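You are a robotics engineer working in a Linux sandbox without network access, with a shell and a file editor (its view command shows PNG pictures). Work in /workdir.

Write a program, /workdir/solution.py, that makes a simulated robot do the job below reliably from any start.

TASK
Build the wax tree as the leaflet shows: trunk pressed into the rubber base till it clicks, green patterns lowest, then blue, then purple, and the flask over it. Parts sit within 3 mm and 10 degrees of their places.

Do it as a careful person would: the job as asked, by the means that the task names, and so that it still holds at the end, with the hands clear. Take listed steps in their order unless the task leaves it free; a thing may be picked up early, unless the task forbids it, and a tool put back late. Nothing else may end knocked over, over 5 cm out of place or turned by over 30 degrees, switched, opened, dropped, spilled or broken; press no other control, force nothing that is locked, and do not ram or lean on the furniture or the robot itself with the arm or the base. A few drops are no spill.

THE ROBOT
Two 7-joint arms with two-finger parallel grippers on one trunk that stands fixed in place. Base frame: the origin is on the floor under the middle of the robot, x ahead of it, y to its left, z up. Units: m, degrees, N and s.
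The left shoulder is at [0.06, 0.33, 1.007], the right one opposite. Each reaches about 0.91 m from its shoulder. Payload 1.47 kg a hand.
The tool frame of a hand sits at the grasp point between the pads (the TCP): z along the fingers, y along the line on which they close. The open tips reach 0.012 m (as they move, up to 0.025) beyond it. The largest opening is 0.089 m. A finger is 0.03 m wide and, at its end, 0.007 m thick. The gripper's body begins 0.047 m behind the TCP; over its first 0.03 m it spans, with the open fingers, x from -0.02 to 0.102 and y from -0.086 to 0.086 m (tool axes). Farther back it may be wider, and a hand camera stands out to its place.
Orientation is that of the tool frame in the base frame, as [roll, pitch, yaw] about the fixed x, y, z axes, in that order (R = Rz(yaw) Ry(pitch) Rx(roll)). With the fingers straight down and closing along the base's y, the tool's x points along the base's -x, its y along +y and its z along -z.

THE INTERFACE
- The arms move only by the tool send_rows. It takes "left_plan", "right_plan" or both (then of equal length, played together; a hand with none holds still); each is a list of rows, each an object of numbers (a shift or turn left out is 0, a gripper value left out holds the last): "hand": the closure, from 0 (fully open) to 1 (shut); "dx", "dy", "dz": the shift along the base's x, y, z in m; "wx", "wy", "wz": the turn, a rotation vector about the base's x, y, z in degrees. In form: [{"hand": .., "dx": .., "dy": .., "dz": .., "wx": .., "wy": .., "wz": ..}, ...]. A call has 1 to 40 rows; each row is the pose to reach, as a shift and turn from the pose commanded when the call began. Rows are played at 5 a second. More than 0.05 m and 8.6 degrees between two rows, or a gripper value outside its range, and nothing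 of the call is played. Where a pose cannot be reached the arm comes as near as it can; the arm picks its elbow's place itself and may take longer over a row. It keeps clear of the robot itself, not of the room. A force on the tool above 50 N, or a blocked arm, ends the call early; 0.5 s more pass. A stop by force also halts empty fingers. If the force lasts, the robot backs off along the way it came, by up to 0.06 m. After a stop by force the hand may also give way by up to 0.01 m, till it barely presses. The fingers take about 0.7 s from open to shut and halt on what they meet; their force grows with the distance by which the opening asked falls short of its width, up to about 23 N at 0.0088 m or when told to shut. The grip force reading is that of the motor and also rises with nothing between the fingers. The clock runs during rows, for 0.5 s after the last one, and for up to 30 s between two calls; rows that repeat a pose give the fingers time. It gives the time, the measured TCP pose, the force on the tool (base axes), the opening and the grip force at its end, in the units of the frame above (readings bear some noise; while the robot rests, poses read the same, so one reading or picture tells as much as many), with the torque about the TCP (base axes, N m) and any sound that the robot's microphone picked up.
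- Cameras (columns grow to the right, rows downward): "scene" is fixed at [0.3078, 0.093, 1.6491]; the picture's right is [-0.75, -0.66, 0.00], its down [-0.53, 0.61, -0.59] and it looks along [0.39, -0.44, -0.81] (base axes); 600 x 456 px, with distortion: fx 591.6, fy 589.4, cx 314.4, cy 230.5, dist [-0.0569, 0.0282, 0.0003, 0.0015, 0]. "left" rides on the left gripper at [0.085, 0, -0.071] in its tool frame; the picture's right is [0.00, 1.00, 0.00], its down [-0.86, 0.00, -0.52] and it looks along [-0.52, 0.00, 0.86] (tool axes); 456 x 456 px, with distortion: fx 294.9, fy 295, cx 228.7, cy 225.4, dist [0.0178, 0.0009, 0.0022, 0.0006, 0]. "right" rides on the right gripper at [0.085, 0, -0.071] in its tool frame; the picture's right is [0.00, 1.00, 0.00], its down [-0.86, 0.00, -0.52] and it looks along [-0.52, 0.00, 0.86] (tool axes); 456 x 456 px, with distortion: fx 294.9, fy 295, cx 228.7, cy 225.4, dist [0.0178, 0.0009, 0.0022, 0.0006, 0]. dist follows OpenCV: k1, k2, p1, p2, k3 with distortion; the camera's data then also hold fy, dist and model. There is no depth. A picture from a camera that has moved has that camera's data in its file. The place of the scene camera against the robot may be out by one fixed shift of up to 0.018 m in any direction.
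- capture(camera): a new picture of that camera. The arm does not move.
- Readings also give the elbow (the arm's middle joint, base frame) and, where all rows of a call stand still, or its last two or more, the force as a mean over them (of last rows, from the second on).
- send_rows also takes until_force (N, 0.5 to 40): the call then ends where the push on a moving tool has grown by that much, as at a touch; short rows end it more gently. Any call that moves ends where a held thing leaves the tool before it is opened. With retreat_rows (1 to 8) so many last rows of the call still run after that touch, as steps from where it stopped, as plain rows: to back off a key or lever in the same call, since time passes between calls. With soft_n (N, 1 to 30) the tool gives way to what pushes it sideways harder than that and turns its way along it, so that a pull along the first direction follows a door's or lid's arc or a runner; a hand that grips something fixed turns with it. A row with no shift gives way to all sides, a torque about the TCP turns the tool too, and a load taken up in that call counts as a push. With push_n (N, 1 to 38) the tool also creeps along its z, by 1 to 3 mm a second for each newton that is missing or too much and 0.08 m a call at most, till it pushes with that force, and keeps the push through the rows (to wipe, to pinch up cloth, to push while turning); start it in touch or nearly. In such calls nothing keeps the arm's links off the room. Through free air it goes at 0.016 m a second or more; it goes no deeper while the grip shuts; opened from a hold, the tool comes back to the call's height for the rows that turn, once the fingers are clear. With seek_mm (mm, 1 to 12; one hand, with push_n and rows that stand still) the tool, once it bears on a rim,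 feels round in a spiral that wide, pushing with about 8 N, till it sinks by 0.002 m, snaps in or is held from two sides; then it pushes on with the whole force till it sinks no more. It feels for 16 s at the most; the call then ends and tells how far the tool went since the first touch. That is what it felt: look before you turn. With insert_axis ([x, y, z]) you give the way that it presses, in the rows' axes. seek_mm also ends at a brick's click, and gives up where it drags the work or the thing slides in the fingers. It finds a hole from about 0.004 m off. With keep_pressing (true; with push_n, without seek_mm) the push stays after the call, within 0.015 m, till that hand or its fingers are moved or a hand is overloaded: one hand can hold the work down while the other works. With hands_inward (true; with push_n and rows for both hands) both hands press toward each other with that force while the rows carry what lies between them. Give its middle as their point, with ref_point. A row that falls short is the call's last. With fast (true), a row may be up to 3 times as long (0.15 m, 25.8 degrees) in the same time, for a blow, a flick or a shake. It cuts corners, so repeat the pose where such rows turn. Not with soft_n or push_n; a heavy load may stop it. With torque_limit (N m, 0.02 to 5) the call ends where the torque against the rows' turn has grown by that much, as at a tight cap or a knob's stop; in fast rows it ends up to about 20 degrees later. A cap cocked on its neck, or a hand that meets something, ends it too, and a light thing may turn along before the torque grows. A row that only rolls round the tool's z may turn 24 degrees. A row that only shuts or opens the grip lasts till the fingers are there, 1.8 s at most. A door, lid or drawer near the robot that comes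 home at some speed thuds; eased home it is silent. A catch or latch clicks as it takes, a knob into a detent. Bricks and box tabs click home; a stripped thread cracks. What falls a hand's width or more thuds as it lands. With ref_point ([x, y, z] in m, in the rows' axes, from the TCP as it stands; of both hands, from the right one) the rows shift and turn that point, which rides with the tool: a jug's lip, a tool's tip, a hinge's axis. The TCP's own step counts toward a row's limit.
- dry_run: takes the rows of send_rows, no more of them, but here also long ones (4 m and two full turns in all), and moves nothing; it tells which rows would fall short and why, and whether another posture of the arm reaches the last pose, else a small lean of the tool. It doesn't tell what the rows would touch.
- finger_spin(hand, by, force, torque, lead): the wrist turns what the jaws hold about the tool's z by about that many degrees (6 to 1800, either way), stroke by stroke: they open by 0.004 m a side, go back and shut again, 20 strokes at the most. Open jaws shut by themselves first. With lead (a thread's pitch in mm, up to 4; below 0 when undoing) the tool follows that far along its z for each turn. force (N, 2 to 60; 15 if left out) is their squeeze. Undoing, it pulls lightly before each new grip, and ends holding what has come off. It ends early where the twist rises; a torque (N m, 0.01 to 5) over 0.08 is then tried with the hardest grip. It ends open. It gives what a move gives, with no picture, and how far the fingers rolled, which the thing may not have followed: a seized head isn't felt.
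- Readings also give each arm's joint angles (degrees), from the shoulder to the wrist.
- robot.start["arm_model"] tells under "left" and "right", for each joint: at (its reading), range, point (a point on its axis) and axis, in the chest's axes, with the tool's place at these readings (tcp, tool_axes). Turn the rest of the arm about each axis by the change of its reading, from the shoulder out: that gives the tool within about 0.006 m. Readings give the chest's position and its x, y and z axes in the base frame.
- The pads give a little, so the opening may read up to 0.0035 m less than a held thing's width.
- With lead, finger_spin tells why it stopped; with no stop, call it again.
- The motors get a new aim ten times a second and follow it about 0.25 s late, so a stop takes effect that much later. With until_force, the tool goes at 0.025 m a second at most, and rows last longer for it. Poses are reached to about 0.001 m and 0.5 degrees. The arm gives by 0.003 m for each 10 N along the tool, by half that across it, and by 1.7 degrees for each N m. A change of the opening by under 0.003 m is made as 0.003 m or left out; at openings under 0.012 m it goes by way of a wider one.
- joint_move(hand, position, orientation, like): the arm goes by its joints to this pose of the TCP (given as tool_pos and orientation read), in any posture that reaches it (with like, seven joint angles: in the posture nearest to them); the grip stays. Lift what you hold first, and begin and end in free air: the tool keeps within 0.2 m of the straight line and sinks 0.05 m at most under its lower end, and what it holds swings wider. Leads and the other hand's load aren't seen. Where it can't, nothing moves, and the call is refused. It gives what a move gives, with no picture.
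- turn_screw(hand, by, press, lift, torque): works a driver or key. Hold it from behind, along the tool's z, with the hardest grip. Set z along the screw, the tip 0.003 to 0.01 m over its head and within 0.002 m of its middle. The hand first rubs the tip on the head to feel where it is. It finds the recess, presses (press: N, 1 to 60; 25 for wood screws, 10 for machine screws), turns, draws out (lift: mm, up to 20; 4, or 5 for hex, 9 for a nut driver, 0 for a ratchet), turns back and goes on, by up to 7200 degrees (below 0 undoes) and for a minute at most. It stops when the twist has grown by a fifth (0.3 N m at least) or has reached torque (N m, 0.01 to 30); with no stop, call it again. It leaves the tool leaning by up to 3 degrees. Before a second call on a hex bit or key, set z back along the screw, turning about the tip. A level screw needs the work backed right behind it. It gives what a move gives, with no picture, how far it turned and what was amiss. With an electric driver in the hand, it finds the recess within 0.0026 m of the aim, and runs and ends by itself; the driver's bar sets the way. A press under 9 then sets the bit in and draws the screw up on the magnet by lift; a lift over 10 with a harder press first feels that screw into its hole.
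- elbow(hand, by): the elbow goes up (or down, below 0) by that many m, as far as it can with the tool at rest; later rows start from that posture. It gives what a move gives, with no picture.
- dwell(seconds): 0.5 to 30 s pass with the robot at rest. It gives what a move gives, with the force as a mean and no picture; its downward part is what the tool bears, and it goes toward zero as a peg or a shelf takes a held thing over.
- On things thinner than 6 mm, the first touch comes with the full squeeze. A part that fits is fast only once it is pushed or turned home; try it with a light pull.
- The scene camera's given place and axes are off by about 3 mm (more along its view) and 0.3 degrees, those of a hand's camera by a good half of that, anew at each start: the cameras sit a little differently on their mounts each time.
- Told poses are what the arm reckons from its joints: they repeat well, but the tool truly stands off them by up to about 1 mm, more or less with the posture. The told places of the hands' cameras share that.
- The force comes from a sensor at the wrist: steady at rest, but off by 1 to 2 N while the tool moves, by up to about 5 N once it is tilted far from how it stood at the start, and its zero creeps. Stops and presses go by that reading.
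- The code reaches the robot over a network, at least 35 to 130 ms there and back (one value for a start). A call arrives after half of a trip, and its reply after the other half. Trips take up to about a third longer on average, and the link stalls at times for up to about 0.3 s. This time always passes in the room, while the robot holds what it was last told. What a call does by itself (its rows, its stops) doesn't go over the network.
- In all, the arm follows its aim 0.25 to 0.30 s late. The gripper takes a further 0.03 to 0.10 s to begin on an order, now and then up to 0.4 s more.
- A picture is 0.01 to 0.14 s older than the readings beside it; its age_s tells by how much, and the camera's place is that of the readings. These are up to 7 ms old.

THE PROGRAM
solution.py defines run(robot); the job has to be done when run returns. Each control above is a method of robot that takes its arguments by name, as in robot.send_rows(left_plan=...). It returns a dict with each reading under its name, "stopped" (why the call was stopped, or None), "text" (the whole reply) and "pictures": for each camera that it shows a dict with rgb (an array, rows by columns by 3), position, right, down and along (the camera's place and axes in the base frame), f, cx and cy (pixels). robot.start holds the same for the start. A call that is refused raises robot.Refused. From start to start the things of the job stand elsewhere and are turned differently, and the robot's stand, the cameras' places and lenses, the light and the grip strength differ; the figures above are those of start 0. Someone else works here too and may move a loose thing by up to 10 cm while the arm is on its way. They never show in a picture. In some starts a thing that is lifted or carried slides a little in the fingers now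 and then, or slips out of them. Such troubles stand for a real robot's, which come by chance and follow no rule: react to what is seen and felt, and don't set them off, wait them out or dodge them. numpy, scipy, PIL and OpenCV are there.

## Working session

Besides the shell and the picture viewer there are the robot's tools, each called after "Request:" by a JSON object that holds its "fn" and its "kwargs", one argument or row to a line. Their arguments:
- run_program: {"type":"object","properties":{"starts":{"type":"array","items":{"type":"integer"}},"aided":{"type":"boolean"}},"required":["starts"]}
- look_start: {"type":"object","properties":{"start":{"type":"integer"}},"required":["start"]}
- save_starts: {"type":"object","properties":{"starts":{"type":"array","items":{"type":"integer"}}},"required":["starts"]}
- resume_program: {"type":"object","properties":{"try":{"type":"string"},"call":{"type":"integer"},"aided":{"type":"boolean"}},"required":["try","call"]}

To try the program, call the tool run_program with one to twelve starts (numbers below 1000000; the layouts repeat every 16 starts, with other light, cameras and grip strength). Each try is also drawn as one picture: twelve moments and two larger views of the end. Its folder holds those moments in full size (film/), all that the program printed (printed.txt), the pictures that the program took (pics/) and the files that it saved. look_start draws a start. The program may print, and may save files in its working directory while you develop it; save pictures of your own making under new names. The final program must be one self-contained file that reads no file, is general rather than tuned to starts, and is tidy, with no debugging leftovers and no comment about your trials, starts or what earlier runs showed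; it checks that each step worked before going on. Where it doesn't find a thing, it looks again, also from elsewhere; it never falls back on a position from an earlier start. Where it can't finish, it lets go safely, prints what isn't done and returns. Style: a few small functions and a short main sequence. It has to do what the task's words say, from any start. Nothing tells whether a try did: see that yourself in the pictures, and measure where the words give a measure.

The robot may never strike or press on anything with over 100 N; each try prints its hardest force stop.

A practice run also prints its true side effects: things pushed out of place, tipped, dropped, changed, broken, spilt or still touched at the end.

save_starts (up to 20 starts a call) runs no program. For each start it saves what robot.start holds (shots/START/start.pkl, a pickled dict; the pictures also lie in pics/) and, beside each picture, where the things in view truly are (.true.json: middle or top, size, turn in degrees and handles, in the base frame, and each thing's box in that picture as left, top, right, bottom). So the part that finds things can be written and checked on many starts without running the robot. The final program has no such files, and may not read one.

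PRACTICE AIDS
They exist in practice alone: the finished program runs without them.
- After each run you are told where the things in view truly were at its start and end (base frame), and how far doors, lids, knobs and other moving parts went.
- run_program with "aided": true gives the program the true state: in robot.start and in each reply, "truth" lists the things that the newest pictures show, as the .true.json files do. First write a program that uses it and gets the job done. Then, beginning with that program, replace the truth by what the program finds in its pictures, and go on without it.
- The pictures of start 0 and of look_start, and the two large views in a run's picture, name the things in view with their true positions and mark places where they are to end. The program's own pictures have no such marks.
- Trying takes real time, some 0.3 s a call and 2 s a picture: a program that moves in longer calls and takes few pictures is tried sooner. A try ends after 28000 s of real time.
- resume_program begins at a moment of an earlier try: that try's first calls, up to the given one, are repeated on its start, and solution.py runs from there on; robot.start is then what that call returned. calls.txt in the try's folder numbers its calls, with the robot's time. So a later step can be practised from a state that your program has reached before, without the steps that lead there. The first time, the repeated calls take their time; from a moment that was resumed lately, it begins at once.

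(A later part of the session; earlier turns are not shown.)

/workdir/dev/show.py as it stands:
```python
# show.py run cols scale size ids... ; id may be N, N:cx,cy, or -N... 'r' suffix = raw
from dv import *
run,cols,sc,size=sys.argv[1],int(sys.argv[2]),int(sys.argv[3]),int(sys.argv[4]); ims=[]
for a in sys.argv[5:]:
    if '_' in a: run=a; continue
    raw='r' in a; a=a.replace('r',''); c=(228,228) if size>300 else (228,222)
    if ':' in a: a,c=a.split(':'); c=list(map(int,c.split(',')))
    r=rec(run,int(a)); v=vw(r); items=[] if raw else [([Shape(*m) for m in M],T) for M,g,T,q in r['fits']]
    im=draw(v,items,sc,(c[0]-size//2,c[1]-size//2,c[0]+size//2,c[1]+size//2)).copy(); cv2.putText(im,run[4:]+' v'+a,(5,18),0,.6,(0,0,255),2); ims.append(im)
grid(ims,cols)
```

Request:
{"fn": "run_program", "kwargs": {
  "starts": [0,1,2,3,4,5],
  "aided": true
}}

```text
start 0: the program ran to its end; ended at 894 s after 488 calls; force stops 0; side effects: none; picture: runs/012_start0/film.png
truly, at the start (base frame, m): rubber sprue base middle [0.668, -0.398, 0.752], turned -84.0 degrees; wax band pattern middle [0.593, -0.167, 0.763], turned -57.0 degrees; wax band pattern middle [0.616, -0.202, 0.763], turned -57.0 degrees; wax band pattern middle [0.639, -0.238, 0.763], turned -57.0 degrees; wax band pattern middle [0.661, -0.273, 0.763], turned -57.0 degrees; wax signet pattern middle [0.632, -0.142, 0.764], turned -57.0 degrees; wax signet pattern middle [0.655, -0.177, 0.764], turned -57.0 degrees; wax signet pattern middle [0.677, -0.213, 0.764], turned -57.0 degrees; wax signet pattern middle [0.7, -0.248, 0.764], turned -57.0 degrees; wax bezel pattern middle [0.671, -0.117, 0.766], turned -57.0 degrees; wax bezel pattern middle [0.694, -0.153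, 0.766], turned -57.0 degrees; wax bezel pattern middle [0.716, -0.188, 0.766], turned -57.0 degrees; wax bezel pattern middle [0.739, -0.223, 0.766], turned -57.0 degrees; casting flask middle [0.838, -0.587, 0.805], turned -115.0 degrees; wax sprue trunk middle [0.643, -0.614, 0.801], turned -89.0 degrees; trunk holder middle [0.643, -0.614, 0.75], turned -89.0 degrees
truly, at the end (base frame, m): rubber sprue base middle [0.671, -0.4, 0.752], turned 149.0 degrees; wax band pattern middle [0.564, -0.105, 0.748], turned 89.0 degrees; wax band pattern middle [0.617, -0.202, 0.763], turned -57.0 degrees; wax band pattern middle [0.691, -0.395, 0.791], turned 13.0 degrees; wax band pattern middle [0.673, -0.267, 0.76], turned -61.0 degrees; wax signet pattern middle [0.632, -0.142, 0.764], turned -57.0 degrees; wax signet pattern middle [0.655, -0.177, 0.764], turned -57.0 degrees; wax signet pattern middle [0.678, -0.212, 0.764], turned -57.0 degrees; wax signet pattern middle [0.701, -0.247, 0.764], turned -57.0 degrees; wax bezel pattern middle [0.671, -0.117, 0.766], turned -57.0 degrees; wax bezel pattern middle [0.694, -0.152, 0.766], turned -57.0 degrees; wax bezel pattern middle [0.717, -0.187, 0.766], turned -57.0 degrees; wax bezel pattern middle [0.739, -0.223, 0.766], turned -57.0 degrees; casting flask middle [0.838, -0.587, 0.805], turned -115.0 degrees; wax sprue trunk middle [0.671, -0.4, 0.806], turned 150.0 degrees; pattern block middle [0.667, -0.195, 0.748], turned -57.0 degrees
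c488 Not done: setting the green patterns, setting the blue patterns, setting the purple patterns, putting the flask over the tree
c488 pics 125 setbacks 10 real s 1112

start 1: the program ran to its end; ended at 274 s after 165 calls; force stops 0; side effects: none; picture: runs/012_start1/film.png
truly, at the start (base frame, m): rubber sprue base middle [0.705, -0.38, 0.752], turned -90.0 degrees; wax band pattern middle [0.606, -0.135, 0.763], turned -99.0 degrees; wax band pattern middle [0.599, -0.177, 0.763], turned -99.0 degrees; wax band pattern middle [0.592, -0.218, 0.763], turned -99.0 degrees; wax band pattern middle [0.585, -0.26, 0.763], turned -99.0 degrees; wax signet pattern middle [0.651, -0.143, 0.764], turned -99.0 degrees; wax signet pattern middle [0.644, -0.184, 0.764], turned -99.0 degrees; wax signet pattern middle [0.637, -0.226, 0.764], turned -99.0 degrees; wax signet pattern middle [0.631, -0.267, 0.764], turned -99.0 degrees; wax bezel pattern middle [0.696, -0.15, 0.766], turned -99.0 degrees; wax bezel pattern middle [0.69, -0.192, 0.766], turned -99.0 degrees; wax bezel pattern middle [0.683, -0.233, 0.766], turned -99.0 degrees; wax bezel pattern middle [0.676, -0.275, 0.766], turned -99.0 degrees; casting flask middle [0.804, -0.509, 0.805], turned -85.0 degrees; wax sprue trunk middle [0.607, -0.591, 0.801], turned -84.0 degrees; trunk holder middle [0.607, -0.591, 0.75], turned -84.0 degrees
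truly, at the end (base frame, m): rubber sprue base middle [0.706, -0.379, 0.752], turned 153.0 degrees; wax band pattern middle [0.699, -0.359, 0.791], turned 110.0 degrees; wax band pattern middle [0.631, -0.215, 0.76], turned -66.0 degrees; wax band pattern middle [0.665, -0.317, 0.744], turned -114.0 degrees; wax band pattern middle [0.726, -0.373, 0.791], turned 7.0 degrees; wax signet pattern middle [0.651, -0.143, 0.764], turned -99.0 degrees; wax signet pattern middle [0.644, -0.184, 0.764], turned -99.0 degrees; wax signet pattern middle [0.638, -0.225, 0.764], turned -100.0 degrees; wax signet pattern middle [0.631, -0.267, 0.764], turned -99.0 degrees; wax bezel pattern middle [0.696, -0.15, 0.766], turned -99.0 degrees; wax bezel pattern middle [0.69, -0.192, 0.766], turned -99.0 degrees; wax bezel pattern middle [0.683, -0.233, 0.766], turned -99.0 degrees; wax bezel pattern middle [0.677, -0.275, 0.766], turned -99.0 degrees; casting flask middle [0.804, -0.509, 0.805], turned -85.0 degrees; wax sprue trunk middle [0.706, -0.379, 0.806], turned 153.0 degrees; pattern block middle [0.641, -0.205, 0.748], turned -99.0 degrees
c165 EXC _Stop()
c165 pics 36 setbacks 2 real s 359

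start 2: the program ran to its end; ended at 254 s after 156 calls; force stops 0; side effects: none; picture: runs/012_start2/film.png
truly, at the start (base frame, m): rubber sprue base middle [0.708, -0.366, 0.752], turned -114.0 degrees; wax band pattern middle [0.587, -0.069, 0.763], turned -107.0 degrees; wax band pattern middle [0.575, -0.109, 0.763], turned -107.0 degrees; wax band pattern middle [0.563, -0.149, 0.763], turned -107.0 degrees; wax band pattern middle [0.55, -0.189, 0.763], turned -107.0 degrees; wax signet pattern middle [0.631, -0.083, 0.764], turned -107.0 degrees; wax signet pattern middle [0.619, -0.123, 0.764], turned -107.0 degrees; wax signet pattern middle [0.606, -0.163, 0.764], turned -107.0 degrees; wax signet pattern middle [0.594, -0.203, 0.764], turned -107.0 degrees; wax bezel pattern middle [0.675, -0.096, 0.766], turned -107.0 degrees; wax bezel pattern middle [0.663, -0.136, 0.766], turned -107.0 degrees; wax bezel pattern middle [0.65, -0.176, 0.766], turned -107.0 degrees; wax bezel pattern middle [0.638, -0.216, 0.766], turned -107.0 degrees; casting flask middle [0.794, -0.65, 0.805], turned -123.0 degrees; wax sprue trunk middle [0.576, -0.509, 0.801], turned -94.0 degrees; trunk holder middle [0.576, -0.509, 0.75], turned -94.0 degrees
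truly, at the end (base frame, m): rubber sprue base middle [0.71, -0.367, 0.752], turned -114.0 degrees; wax band pattern middle [0.634, -0.174, 0.76], turned 171.0 degrees; wax band pattern middle [0.702, -0.347, 0.791], turned 110.0 degrees; wax band pattern middle [0.69, -0.375, 0.791], turned -158.0 degrees; wax band pattern middle [0.592, -0.416, 0.744], turned -55.0 degrees; wax signet pattern middle [0.631, -0.083, 0.764], turned -107.0 degrees; wax signet pattern middle [0.618, -0.123, 0.764], turned -107.0 degrees; wax signet pattern middle [0.606, -0.163, 0.764], turned -107.0 degrees; wax signet pattern middle [0.594, -0.203, 0.764], turned -107.0 degrees; wax bezel pattern middle [0.675, -0.096, 0.766], turned -107.0 degrees; wax bezel pattern middle [0.662, -0.136, 0.766], turned -107.0 degrees; wax bezel pattern middle [0.651, -0.177, 0.766], turned -94.0 degrees; wax bezel pattern middle [0.638, -0.217, 0.766], turned -107.0 degrees; casting flask middle [0.794, -0.65, 0.805], turned -123.0 degrees; wax sprue trunk middle [0.71, -0.367, 0.806], turned -113.0 degrees; pattern block middle [0.612, -0.143, 0.748], turned -107.0 degrees
c156 EXC _Stop()
c156 pics 36 setbacks 2 real s 333

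start 3: the program ran to its end; ended at 1047 s after 537 calls; force stops 0; side effects: none; picture: runs/012_start3/film.png
truly, at the start (base frame, m): rubber sprue base middle [0.663, -0.378, 0.752], turned -82.0 degrees; wax band pattern middle [0.58, -0.114, 0.763], turned -87.0 degrees; wax band pattern middle [0.583, -0.155, 0.763], turned -87.0 degrees; wax band pattern middle [0.585, -0.197, 0.763], turned -87.0 degrees; wax band pattern middle [0.588, -0.239, 0.763], turned -87.0 degrees; wax signet pattern middle [0.626, -0.111, 0.764], turned -87.0 degrees; wax signet pattern middle [0.629, -0.153, 0.764], turned -87.0 degrees; wax signet pattern middle [0.631, -0.195, 0.764], turned -87.0 degrees; wax signet pattern middle [0.634, -0.236, 0.764], turned -87.0 degrees; wax bezel pattern middle [0.672, -0.108, 0.766], turned -87.0 degrees; wax bezel pattern middle [0.675, -0.15, 0.766], turned -87.0 degrees; wax bezel pattern middle [0.677, -0.192, 0.766], turned -87.0 degrees; wax bezel pattern middle [0.68, -0.234, 0.766], turned -87.0 degrees; casting flask middle [0.747, -0.59, 0.805], turned -62.0 degrees; wax sprue trunk middle [0.584, -0.513, 0.801], turned -65.0 degrees; trunk holder middle [0.584, -0.513, 0.75], turned -65.0 degrees
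truly, at the end (base frame, m): rubber sprue base middle [0.663, -0.378, 0.752], turned 152.0 degrees; wax band pattern middle [0.684, -0.371, 0.791], turned 25.0 degrees; wax band pattern middle [0.583, -0.156, 0.763], turned -86.0 degrees; wax band pattern middle [0.647, -0.334, 0.76], turned 176.0 degrees; wax band pattern middle [0.667, -0.04, 0.748], turned 125.0 degrees; wax signet pattern middle [0.626, -0.111, 0.764], turned -87.0 degrees; wax signet pattern middle [0.629, -0.153, 0.764], turned -86.0 degrees; wax signet pattern middle [0.631, -0.195, 0.764], turned -86.0 degrees; wax signet pattern middle [0.634, -0.237, 0.764], turned -86.0 degrees; wax bezel pattern middle [0.672, -0.108, 0.766], turned -86.0 degrees; wax bezel pattern middle [0.675, -0.15, 0.766], turned -86.0 degrees; wax bezel pattern middle [0.677, -0.192, 0.766], turned -86.0 degrees; wax bezel pattern middle [0.68, -0.234, 0.766], turned -86.0 degrees; casting flask middle [0.747, -0.59, 0.805], turned -62.0 degrees; wax sprue trunk middle [0.663, -0.378, 0.806], turned 152.0 degrees; scrap tray middle [0.695, 0.1, 0.754], turned -90.0 degrees
c537 Not done: setting the green patterns, setting the blue patterns, setting the purple patterns, putting the flask over the tree
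c537 pics 140 setbacks 10 real s 1291

start 4: the program ran to its end; ended at 426 s after 260 calls; force stops 0; side effects: tr band3 broken; picture: runs/012_start4/film.png
truly, at the start (base frame, m): rubber sprue base middle [0.688, -0.374, 0.752], turned -56.0 degrees; wax band pattern middle [0.6, -0.073, 0.763], turned -102.0 degrees; wax band pattern middle [0.592, -0.114, 0.763], turned -102.0 degrees; wax band pattern middle [0.583, -0.155, 0.763], turned -102.0 degrees; wax band pattern middle [0.575, -0.196, 0.763], turned -102.0 degrees; wax signet pattern middle [0.645, -0.082, 0.764], turned -102.0 degrees; wax signet pattern middle [0.637, -0.123, 0.764], turned -102.0 degrees; wax signet pattern middle [0.628, -0.164, 0.764], turned -102.0 degrees; wax signet pattern middle [0.62, -0.205, 0.764], turned -102.0 degrees; wax bezel pattern middle [0.69, -0.091, 0.766], turned -102.0 degrees; wax bezel pattern middle [0.682, -0.132, 0.766], turned -102.0 degrees; wax bezel pattern middle [0.673, -0.174, 0.766], turned -102.0 degrees; wax bezel pattern middle [0.665, -0.215, 0.766], turned -102.0 degrees; casting flask middle [0.68, -0.671, 0.805], turned -67.0 degrees; wax sprue trunk middle [0.599, -0.55, 0.801], turned -93.0 degrees; trunk holder middle [0.599, -0.55, 0.75], turned -93.0 degrees
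truly, at the end (base frame, m): rubber sprue base middle [0.69, -0.377, 0.752], turned 152.0 degrees; wax band pattern middle [0.684, -0.356, 0.791], turned 116.0 degrees; wax band pattern middle [0.558, -0.238, 0.748], turned -147.0 degrees; wax band pattern middle [0.71, -0.371, 0.791], turned 7.0 degrees; wax band pattern middle [0.551, -0.292, 0.744], turned -139.0 degrees; wax signet pattern middle [0.645, -0.082, 0.764], turned -102.0 degrees; wax signet pattern middle [0.637, -0.123, 0.764], turned -102.0 degrees; wax signet pattern middle [0.629, -0.164, 0.764], turned -102.0 degrees; wax signet pattern middle [0.62, -0.205, 0.764], turned -102.0 degrees; wax bezel pattern middle [0.69, -0.091, 0.766], turned -102.0 degrees; wax bezel pattern middle [0.682, -0.132, 0.766], turned -102.0 degrees; wax bezel pattern middle [0.674, -0.173, 0.766], turned -102.0 degrees; wax bezel pattern middle [0.665, -0.214, 0.766], turned -102.0 degrees; casting flask middle [0.68, -0.671, 0.805], turned -67.0 degrees; wax sprue trunk middle [0.69, -0.377, 0.806], turned 152.0 degrees; pattern block middle [0.633, -0.143, 0.748], turned -102.0 degrees
c260 EXC _Stop()
c260 pics 64 setbacks 4 real s 500

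start 5: the program ran to its end; ended at 427 s after 234 calls; force stops 0; side effects: tr band0 broken; picture: runs/012_start5/film.png
truly, at the start (base frame, m): rubber sprue base middle [0.688, -0.417, 0.752], turned -83.0 degrees; wax band pattern middle [0.607, -0.126, 0.763], turned -56.0 degrees; wax band pattern middle [0.63, -0.161, 0.763], turned -56.0 degrees; wax band pattern middle [0.654, -0.196, 0.763], turned -56.0 degrees; wax band pattern middle [0.677, -0.231, 0.763], turned -56.0 degrees; wax signet pattern middle [0.646, -0.1, 0.764], turned -56.0 degrees; wax signet pattern middle [0.669, -0.135, 0.764], turned -56.0 degrees; wax signet pattern middle [0.692, -0.17, 0.764], turned -56.0 degrees; wax signet pattern middle [0.715, -0.205, 0.764], turned -56.0 degrees; wax bezel pattern middle [0.684, -0.075, 0.766], turned -56.0 degrees; wax bezel pattern middle [0.707, -0.11, 0.766], turned -56.0 degrees; wax bezel pattern middle [0.73, -0.145, 0.766], turned -56.0 degrees; wax bezel pattern middle [0.754, -0.18, 0.766], turned -56.0 degrees; casting flask middle [0.731, -0.642, 0.805], turned -93.0 degrees; wax sprue trunk middle [0.557, -0.479, 0.801], turned -96.0 degrees; trunk holder middle [0.557, -0.479, 0.75], turned -96.0 degrees
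truly, at the end (base frame, m): rubber sprue base middle [0.689, -0.419, 0.752], turned 149.0 degrees; wax band pattern middle [0.548, -0.209, 0.744], turned 2.0 degrees; wax band pattern middle [0.684, -0.398, 0.791], turned 105.0 degrees; wax band pattern middle [0.71, -0.414, 0.791], turned 25.0 degrees; wax band pattern middle [0.628, -0.355, 0.744], turned 7.0 degrees; wax signet pattern middle [0.645, -0.1, 0.764], turned -56.0 degrees; wax signet pattern middle [0.669, -0.135, 0.764], turned -56.0 degrees; wax signet pattern middle [0.692, -0.17, 0.764], turned -56.0 degrees; wax signet pattern middle [0.715, -0.205, 0.764], turned -56.0 degrees; wax bezel pattern middle [0.684, -0.075, 0.766], turned -56.0 degrees; wax bezel pattern middle [0.707, -0.11, 0.766], turned -56.0 degrees; wax bezel pattern middle [0.73, -0.145, 0.766], turned -56.0 degrees; wax bezel pattern middle [0.753, -0.18, 0.766], turned -56.0 degrees; casting flask middle [0.731, -0.642, 0.805], turned -93.0 degrees; wax sprue trunk middle [0.689, -0.419, 0.806], turned 149.0 degrees; trunk holder middle [0.556, -0.479, 0.75], turned -96.0 degrees
c234 EXC _Stop()
c234 pics 54 setbacks 2 real s 517
```

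```bash
cd /workdir/runs; for s in 5 4; do echo "== $s"; grep -E "DROP|PRINT|CHOOSE|PUSH|fit examine| ! " 012_start$s/log.txt | sed 's/ d \[.*//; s/farther.*hand/h/' | cut -c1-150; done
```

```text
== 5
c27 PUSH trunk base nudge [0. 0.] felt [ 0.6 -0.3 1.6] h [ 0.2 0.1 -0.3 0.2 -0.3 0.5]
c37 ! send_rows  snap
c47 CHOOSE take_pattern yaw 125 lean -10 open 60 reach 109 room 77.4 misses 0
c57 ! send_rows  thud
c58 DROP green pattern [ 640. -380. 925.]
c58 PRINT Setback: rig drop
c72 fit examine v12,13,14,15 green q 0.89 at [ 654.5 -197. 747. ] yaw 123.2 head 129 tilt 2.8 ax 0.00
c72 CHOOSE take_pattern yaw 123 lean -10 open 60 reach 121 room 115.6 misses 0
c90 PUSH green base nudge [0. 0.] felt [ 0.2 0.1 -0.5] h [ 0.2 -0.1 -0.1 -0. -0.8 0. ]
c120 fit examine v22,23,24,25 green q 0.89 at [ 606.8 -125.3 747.2] yaw 123.5 head -54 tilt 2.2 ax 0.00
c120 CHOOSE take_pattern yaw 123 lean -10 open 60 reach 140 room 177.0 misses 0
c131 ! send_rows  thud
c132 DROP green pattern [ 645. -258. 926.]
c132 PRINT Setback: rig drop
c146 fit examine v29,30,31,32 green q 0.99 at [ 562.4 -189.8 743.1] yaw -2.9 head -0 tilt 70.8 ax 0.01
c151 CHOOSE stand_up yaw -0 lean 0 open 31 reach 174 room 11.5 misses 0
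c159 CHOOSE lay_out yaw 130 lean -30 open 16 reach 266 room 54.3 misses 0
c180 fit examine v38,39,40,41 green q 1.00 at [ 589.5 -306.6 758.1] yaw 130.7 head 130 tilt 107.7 ax 0.00
c185 CHOOSE stand_up yaw 40 lean 30 open 58 reach 296 room 5.8 misses 0
c192 ! send_rows stopped in row 1 (right hand): the held thing left the tool; the commanded pose is now the measured one crack
c193 CHOOSE lay_out yaw -60 lean -30 open 20 reach 162 room 4.9 misses 0
c214 fit examine v47,48,49,50 green q 0.89 at [ 630.7 -161.1 747.7] yaw 123.2 head 158 tilt 0.5 ax 0.00
c214 CHOOSE take_pattern yaw 123 lean -10 open 60 reach 132 room 138.7 misses 0
c232 PUSH green base nudge [0. 0.] felt [ 0.1 -0. -0.8] h [ 0.3 -0.2 0.2 -0. -0.3 -0.2]
c234 PRINT EXC _Stop()
c234 PRINT pics 54 setbacks 2 real s 517
== 4
c27 PUSH trunk base nudge [0. 0.] felt [0.9 0.1 1.9] h [ 1.3 -0. 1.3 -0.2 -0.2 0.6]
c36 ! send_rows  snap
c46 CHOOSE take_pattern yaw 77 lean -10 open 60 reach 114 room 135.6 misses 0
c56 ! send_rows  thud
c57 DROP green pattern [ 609. -228. 925.]
c57 PRINT Setback: rig drop
c71 fit examine v12,13,14,15 green q 0.81 at [ 583.5 -156.5 747.7] yaw 78.7 head 84 tilt 5.3 ax 0.01
c71 CHOOSE take_pattern yaw 79 lean -10 open 60 reach 140 room 106.3 misses 0
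c88 PUSH green base nudge [0. 0.] felt [-0.5 0.9 8.9] h [-0.5 -0.4 0.1 -0.4 0.4 -0.1]
c93 PUSH green base nudge [0. 0.] felt [-0.3 0.5 -1. ] h [-0.9 -0.3 0.6 -0.1 -0.1 -0. ]
c124 fit examine v23,24,25,26 green q 0.86 at [ 575.5 -193.8 747.5] yaw 78.4 head -104 tilt 4.8 ax 0.00
c124 CHOOSE take_pattern yaw 78 lean -10 open 60 reach 160 room 76.3 misses 0
c135 ! send_rows  thud
c136 DROP green pattern [ 672. -317. 924.]
c136 PRINT Setback: rig drop
c150 fit examine v30,31,32,33 green q 0.96 at [ 545.7 -246. 742.6] yaw 32.0 head 33 tilt 69.1 ax 0.00
c155 CHOOSE stand_up yaw 33 lean 0 open 31 reach 203 room 11.6 misses 0
c163 PRINT Setback: the fingers didn't get the green pattern
c178 fit examine v39,40,41,42 green q 0.97 at [ 607.9 -356.8 742.7] yaw 65.7 head 67 tilt 68.8 ax 0.01
c183 CHOOSE stand_up yaw -23 lean 30 open 58 reach 271 room 6.2 misses 1
c190 ! send_rows  crack
c191 CHOOSE lay_out yaw -116 lean -30 open 21 reach 272 room 31.8 misses 0
c212 fit examine v48,49,50,51 green q 0.99 at [ 545.7 -246.3 742.5] yaw 32.5 head 33 tilt 69.0 ax 0.00
c217 CHOOSE stand_up yaw 33 lean 0 open 31 reach 203 room 11.6 misses 0
c225 PRINT Setback: the fingers didn't get the green pattern
c240 fit examine v57,58,59,60 green q 0.80 at [600.4 -75. 747.5] yaw 78.6 head 79 tilt 7.8 ax 0.00
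c240 CHOOSE take_pattern yaw 79 lean -20 open 60 reach 59 room 170.5 misses 1
c258 PUSH green base nudge [0. 0.] felt [ 0.2 -0.1 -1.6] h [-0.5 -0. 0.2 0.4 0.8 -0. ]
c260 PRINT EXC _Stop()
c260 PRINT pics 64 setbacks 4 real s 500
```

```bash
cd /workdir/runs; grep -E "^c(15[89]|16[0-3]) " 012_start4/log.txt | cut -c1-170; for s in 0 3; do echo "== $s"; grep -E "DROP|PRINT|CHOOSE|PUSH|fit examine| ! " 012_start$s/log.txt | sed 's/ d \[.*//; s/farther.*hand/h/; s/fit examine/ex/; s/,[0-9,]* green//; s/PRINT Setback://; s/CHOOSE//' | cut -c1-120 | sed -n '4,42p'; done
```

```text
c158 mv lower [ 564.6 -233.9 827.4] yaw 33 lean 0 6  off [0. 0.1 0.1] f [-0.2 0.3 0.5] w 0.0309 [ -2 19 13 117 -6 44 -18]
c159 fit track v31,32,33,36 green q 0.94 at [ 545.6 -246.1 742.7] yaw 33.6 head 32 tilt 68.8 ax 0.01 d [-0.1 0. -0.1 0.3 -0.3 0.6]
c160 mv take [ 564.5 -234.1 816.6] yaw 33 lean 0   off [0.1 0.5 0.3] f [-0.1 0.1 0.2] w 0.0309 [ -2 20 13 118 -7 43 -17]
c161 mv take [ 564.5 -234.1 772.6] yaw 33 lean 0 5 HALT off [0.2 0.5 8.9] f [-0.7 0.1 1.2] w 0.0309 [ -1 25 12 118 -8 38 -16]
c162 mv take [ 564.5 -234.1 783. ] yaw 33 lean 0   off [ 0.3 0.2 -0.2] f [-0.2 0.2 0.4] w 0.0309 [ -1 25 12 118 -8 38 -16]
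c163 mv take [ 564.5 -234.1 827.6] yaw 33 lean 0   off [ 0.1 -0. -0. ] f [0. 0.1 0.2] w 0.0309 [ -2 19 13 117 -6 44 -18]
c163 PRINT Setback: the fingers didn't get the green pattern
== 0
c56 ! send_rows  thud
c57 DROP green pattern [ 621. -360. 925.]
c57  rig drop
c71 ex v12 q 0.84 at [ 638.8 -236.8 748.1] yaw -57.8 head -78 tilt 2.2 ax 0.01
c71  take_pattern yaw 122 lean -10 open 60 reach 145 room 69.0 misses 0
c89 PUSH green base nudge [0. 0.] felt [-0.1 0.1 -2.9] h [-0.3 -0.2 0.2 0.1 1.4 -0.1]
c119 ex v22 q 0.84 at [ 593.1 -165.7 748.2] yaw -57.4 head -60 tilt 3.9 ax 0.00
c119  take_pattern yaw 123 lean -10 open 60 reach 168 room 136.1 misses 0
c130 ! send_rows  thud
c131 DROP green pattern [ 655. -341. 926.]
c131  rig drop
c145 ex v29 q 0.91 at [ 656.8 -308.2 743.8] yaw -47.8 head -48 tilt 70.4 ax 0.00
c150  stand_up yaw 102 lean 0 open 58 reach 105 room 1.0 misses 0
c158  lay_out yaw -118 lean 30 open 16 reach 126 room 23.7 misses 0
c180 ex v38 q 0.98 at [ 558. -347.6 743.7] yaw 60.8 head 62 tilt 69.8 ax 0.00
c185  stand_up yaw 62 lean 0 open 31 reach 208 room 11.6 misses 0
c193  lay_out yaw 90 lean -30 open 16 reach 87 room 38.2 misses 0
c214 ex v47 q 0.96 at [ 564.1 -117.2 743.6] yaw 88.1 head 90 tilt 71.2 ax 0.01
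c219  stand_up yaw 90 lean -30 open 31 reach 93 room 11.5 misses 0
c227  stand_up yaw 10 lean 40 open 16 reach 288 room 12.1 misses 0
c230  the hole is no longer where it was
c250 ex v57 q 0.96 at [ 563.3 -115.8 743.1] yaw 87.4 head 89 tilt 69.9 ax 0.01
c255  stand_up yaw 89 lean -30 open 31 reach 91 room 11.5 misses 0
c263  stand_up yaw 11 lean 40 open 16 reach 287 room 11.1 misses 0
c266  the hole is no longer where it was
c286 ex v67 q 0.95 at [ 563.2 -115.2 742.6] yaw 86.4 head 89 tilt 69.6 ax 0.02
c291  stand_up yaw 89 lean -30 open 31 reach 90 room 11.4 misses 0
c299  stand_up yaw 11 lean 39 open 16 reach 285 room 11.8 misses 0
c302  the hole is no longer where it was
c322 ex v77 q 0.95 at [ 563.1 -115.3 742.7] yaw 85.1 head 89 tilt 69.6 ax 0.02
c327  stand_up yaw 89 lean -30 open 31 reach 90 room 11.4 misses 0
c335  stand_up yaw 11 lean 39 open 16 reach 284 room 12.5 misses 0
c338  the hole is no longer where it was
c358 ex v87 q 0.97 at [ 563.3 -116.5 742.8] yaw -99.9 head 89 tilt 68.3 ax 0.06
c363  stand_up yaw 89 lean -30 open 31 reach 91 room 11.0 misses 0
c371  stand_up yaw 12 lean 40 open 16 reach 287 room 12.1 misses 0
c374  the hole is no longer where it was
c394 ex v97 q 0.96 at [ 563.3 -119.3 742.8] yaw 86.5 head 89 tilt 69.4 ax 0.02
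c399  stand_up yaw 89 lean -30 open 31 reach 93 room 11.4 misses 0
== 3
c56 ! send_rows  thud
c57 DROP green pattern [ 616. -340. 926.]
c57  rig drop
c71 ex v12 q 0.87 at [ 580.6 -114.8 747.1] yaw 94.4 head 101 tilt 5.5 ax 0.01
c71  take_pattern yaw 94 lean -10 open 60 reach 137 room 159.6 misses 0
c88 PUSH green base nudge [0. 0.] felt [ 0.4 -0.2 -0.4] h [ 0.3 -0.1 -0.2 0.1 -0.3 -0.1]
c118 ex v22 q 0.90 at [ 588. -234.1 747. ] yaw 93.9 head -89 tilt 9.5 ax 0.01
c118  take_pattern yaw 94 lean -10 open 60 reach 172 room 65.0 misses 0
c129 ! send_rows  thud
c130 DROP green pattern [ 646. -319. 926.]
c130  rig drop
c144 ex v29 q 0.99 at [ 601.7 -289.9 741.4] yaw -33.9 head -34 tilt 69.5 ax 0.00
c149  stand_up yaw 116 lean 0 open 31 reach 156 room 3.8 misses 0
c157  lay_out yaw -119 lean 30 open 16 reach 158 room 12.0 misses 0
c161 ! send_rows stopped in row 3 (right hand): the held thing left the tool; the commanded pose is now the measured one
c161  a part slipped out of the fingers
c176 ex v38 q 0.98 at [ 533.5 -341.9 742.4] yaw 59.9 head 61 tilt 69.4 ax 0.01
c181  stand_up yaw 61 lean 0 open 31 reach 232 room 11.5 misses 0
c189  lay_out yaw 130 lean -30 open 16 reach 76 room 32.0 misses 0
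c210 ex v47 q 1.00 at [666.2 -50.6 756.5] yaw -48.9 head 129 tilt 106.4 ax 0.01
c215  stand_up yaw -110 lean 0 open 58 reach 56 room 8.4 misses 0
c223  lay_out yaw -146 lean -30 open 16 reach 326 room 28.3 misses 0
c244 ex v56 q 1.00 at [ 530.1 -329.9 742.6] yaw 33.5 head 35 tilt 70.2 ax 0.01
c249  stand_up yaw 35 lean 0 open 31 reach 228 room 9.6 misses 0
c257  lay_out yaw 130 lean -30 open 16 reach 74 room 33.5 misses 0
c278 ex v65 q 0.99 at [670.2 -54.7 741.3] yaw 128.1 head 129 tilt 69.1 ax 0.00
c283  stand_up yaw 129 lean -30 open 31 reach 70 room 11.6 misses 0
c291  stand_up yaw 23 lean 39 open 16 reach 308 room 11.8 misses 0
c296  the hole is no longer where it was
c317 ex v76 q 0.99 at [670.8 -54.3 741.4] yaw 126.5 head 128 tilt 69.4 ax 0.01
c322  stand_up yaw 128 lean -30 open 31 reach 68 room 11.5 misses 0
c330  stand_up yaw 24 lean 40 open 16 reach 310 room 12.4 misses 0
c335  the hole is no longer where it was
c356 ex v87 q 0.99 at [671.5 -53. 741. ] yaw 124.7 head 128 tilt 68.9 ax 0.02
c361  stand_up yaw 128 lean -30 open 31 reach 65 room 11.4 misses 0
c369  stand_up yaw 23 lean 39 open 16 reach 308 room 10.9 misses 0
c374  the hole is no longer where it was
c395 ex v98 q 0.98 at [672.7 -52.7 741. ] yaw 126.4 head 127 tilt 69.7 ax 0.00
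c400  stand_up yaw 127 lean -30 open 31 reach 63 room 11.6 misses 0
```

```bash
cd /workdir/runs; grep -E "^c(21[6-9]|22[7-9]|230) " 012_start0/log.txt | cut -c1-170; grep -E "^c(29[2-6]) " 012_start3/log.txt | cut -c1-170; cd ../dev; python show.py 012_start0 3 1 456 51 54 48 012_start3 71 72 73
```

```text
c216 fit <genexpr> v51 black q 0.64 at [ 660.9 -276.1 746. ] yaw -57.6 head 0 tilt 0.0 ax 0.00 d [ 0.2 -1.8 0. 0. 0. -0. ]
c216 fit <genexpr> v51 black q 1.00 at [ 639.4 -237.6 746. ] yaw -57.8 head 0 tilt 0.0 ax 0.00 d [-1.9 0.6 0. 0. 0. -0. ]
c216 fit <genexpr> v51 black q 1.00 at [ 593.5 -166.9 746. ] yaw -57.3 head 0 tilt 0.0 ax 0.00 d [-1.9 0.3 0. 0. 0. 0. ]
c217 mv rise [ 564.3 -168.7 1000. ] yaw 0 lean 25   off [-0.5 0.1 -0.2] f [-1.2 0.4 1. ] w 0.0889 [ 16 -5 4 126 -13 36 29]
c219 CHOOSE stand_up yaw 90 lean -30 open 31 reach 93 room 11.5 misses 0
c227 mv take [563.6 -61.1 820.6] yaw 90 lean -30   off [ 0. -0.1 0.6] f [-1.5 -0.3 1.5] w 0.0079 [ 20 46 25 79 -40 84 -35]
c227 CHOOSE stand_up yaw 10 lean 40 open 16 reach 288 room 12.1 misses 0
c228 mv rise [563.6 -61.1 920.9] yaw 90 lean -30   off [-0.1 -0.3 -0. ] f [-1.6 -0.3 1.4] w 0.0079 [ 21 40 26 72 -37 94 -40]
c229 mv fly [ 621.9 -241.5 920.9] yaw 10 lean 40   off [ 0.4 -0.6 0.3] f [-1.6 1. 0.7] w 0.0079 [-15 8 24 137 4 -4 -7]
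c230 fit track v54 black q 0.00 at [ 639.4 -237.6 746. ] yaw 12.2 head 0 tilt 0.0 ax 0.00 d [0. 0. 0. 0. 0. 0.]
c230 PRINT Setback: the hole is no longer where it was
c292 mv rise [635.2 -11.2 921. ] yaw 129 lean -30   off [-0.6 -0.1 -0.7] f [ 0.4 0.2 -0.1] w 0.0081 [ 22 42 27 72 -49 78 -71]
c293 mv fly [ 563.7 -119.2 921. ] yaw 23 lean 39   off [ 0.5 0.4 -0.8] f [ 0.9 0.2 -0.2] w 0.0081 [ -4 4 26 141 -4 -3 2]
c294 fit track v72 black q 0.98 at [ 581.4 -117.9 746. ] yaw 23.9 head 0 tilt 0.0 ax 0.00 d [-0.9 -5.5 0. 0. 0. -0. ]
c295 mv lower [ 565.1 -124.6 813. ] yaw 23 lean 39 6  off [ 0.1 0.3 -0.6] f [0.9 0. 0. ] w 0.0081 [ 23 22 -4 141 -11 -22 9]
c296 fit held_pose v73 green q 1.00 at [ 581. -117.1 775.3] yaw 23.9 head 7 tilt 0.9 ax 0.00 d [-0.2 0.7 -0. 0.3 0.7 0.1]
c296 fit held_pose v73 green q 1.00 at [ 576.3 -119.3 774.9] yaw 23.8 head 23 tilt 13.2 ax 0.00 d [-0.8 0.6 0. 0.1 1.1 -0.2]
c296 fit held_pose v73 green q 1.00 at [ 587.4 -114.5 777.3] yaw 23.6 head -157 tilt 15.7 ax 0.00 d [ 2.4 0.5 -0.1 0. -3.8 -0.1]
c296 fit track v73 black q 0.00 at [ 581.4 -117.9 746. ] yaw 23.9 head 0 tilt 0.0 ax 0.00 d [ 0. 0. 0. 0. 0. -0.]
c296 PRINT Setback: the hole is no longer where it was
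```

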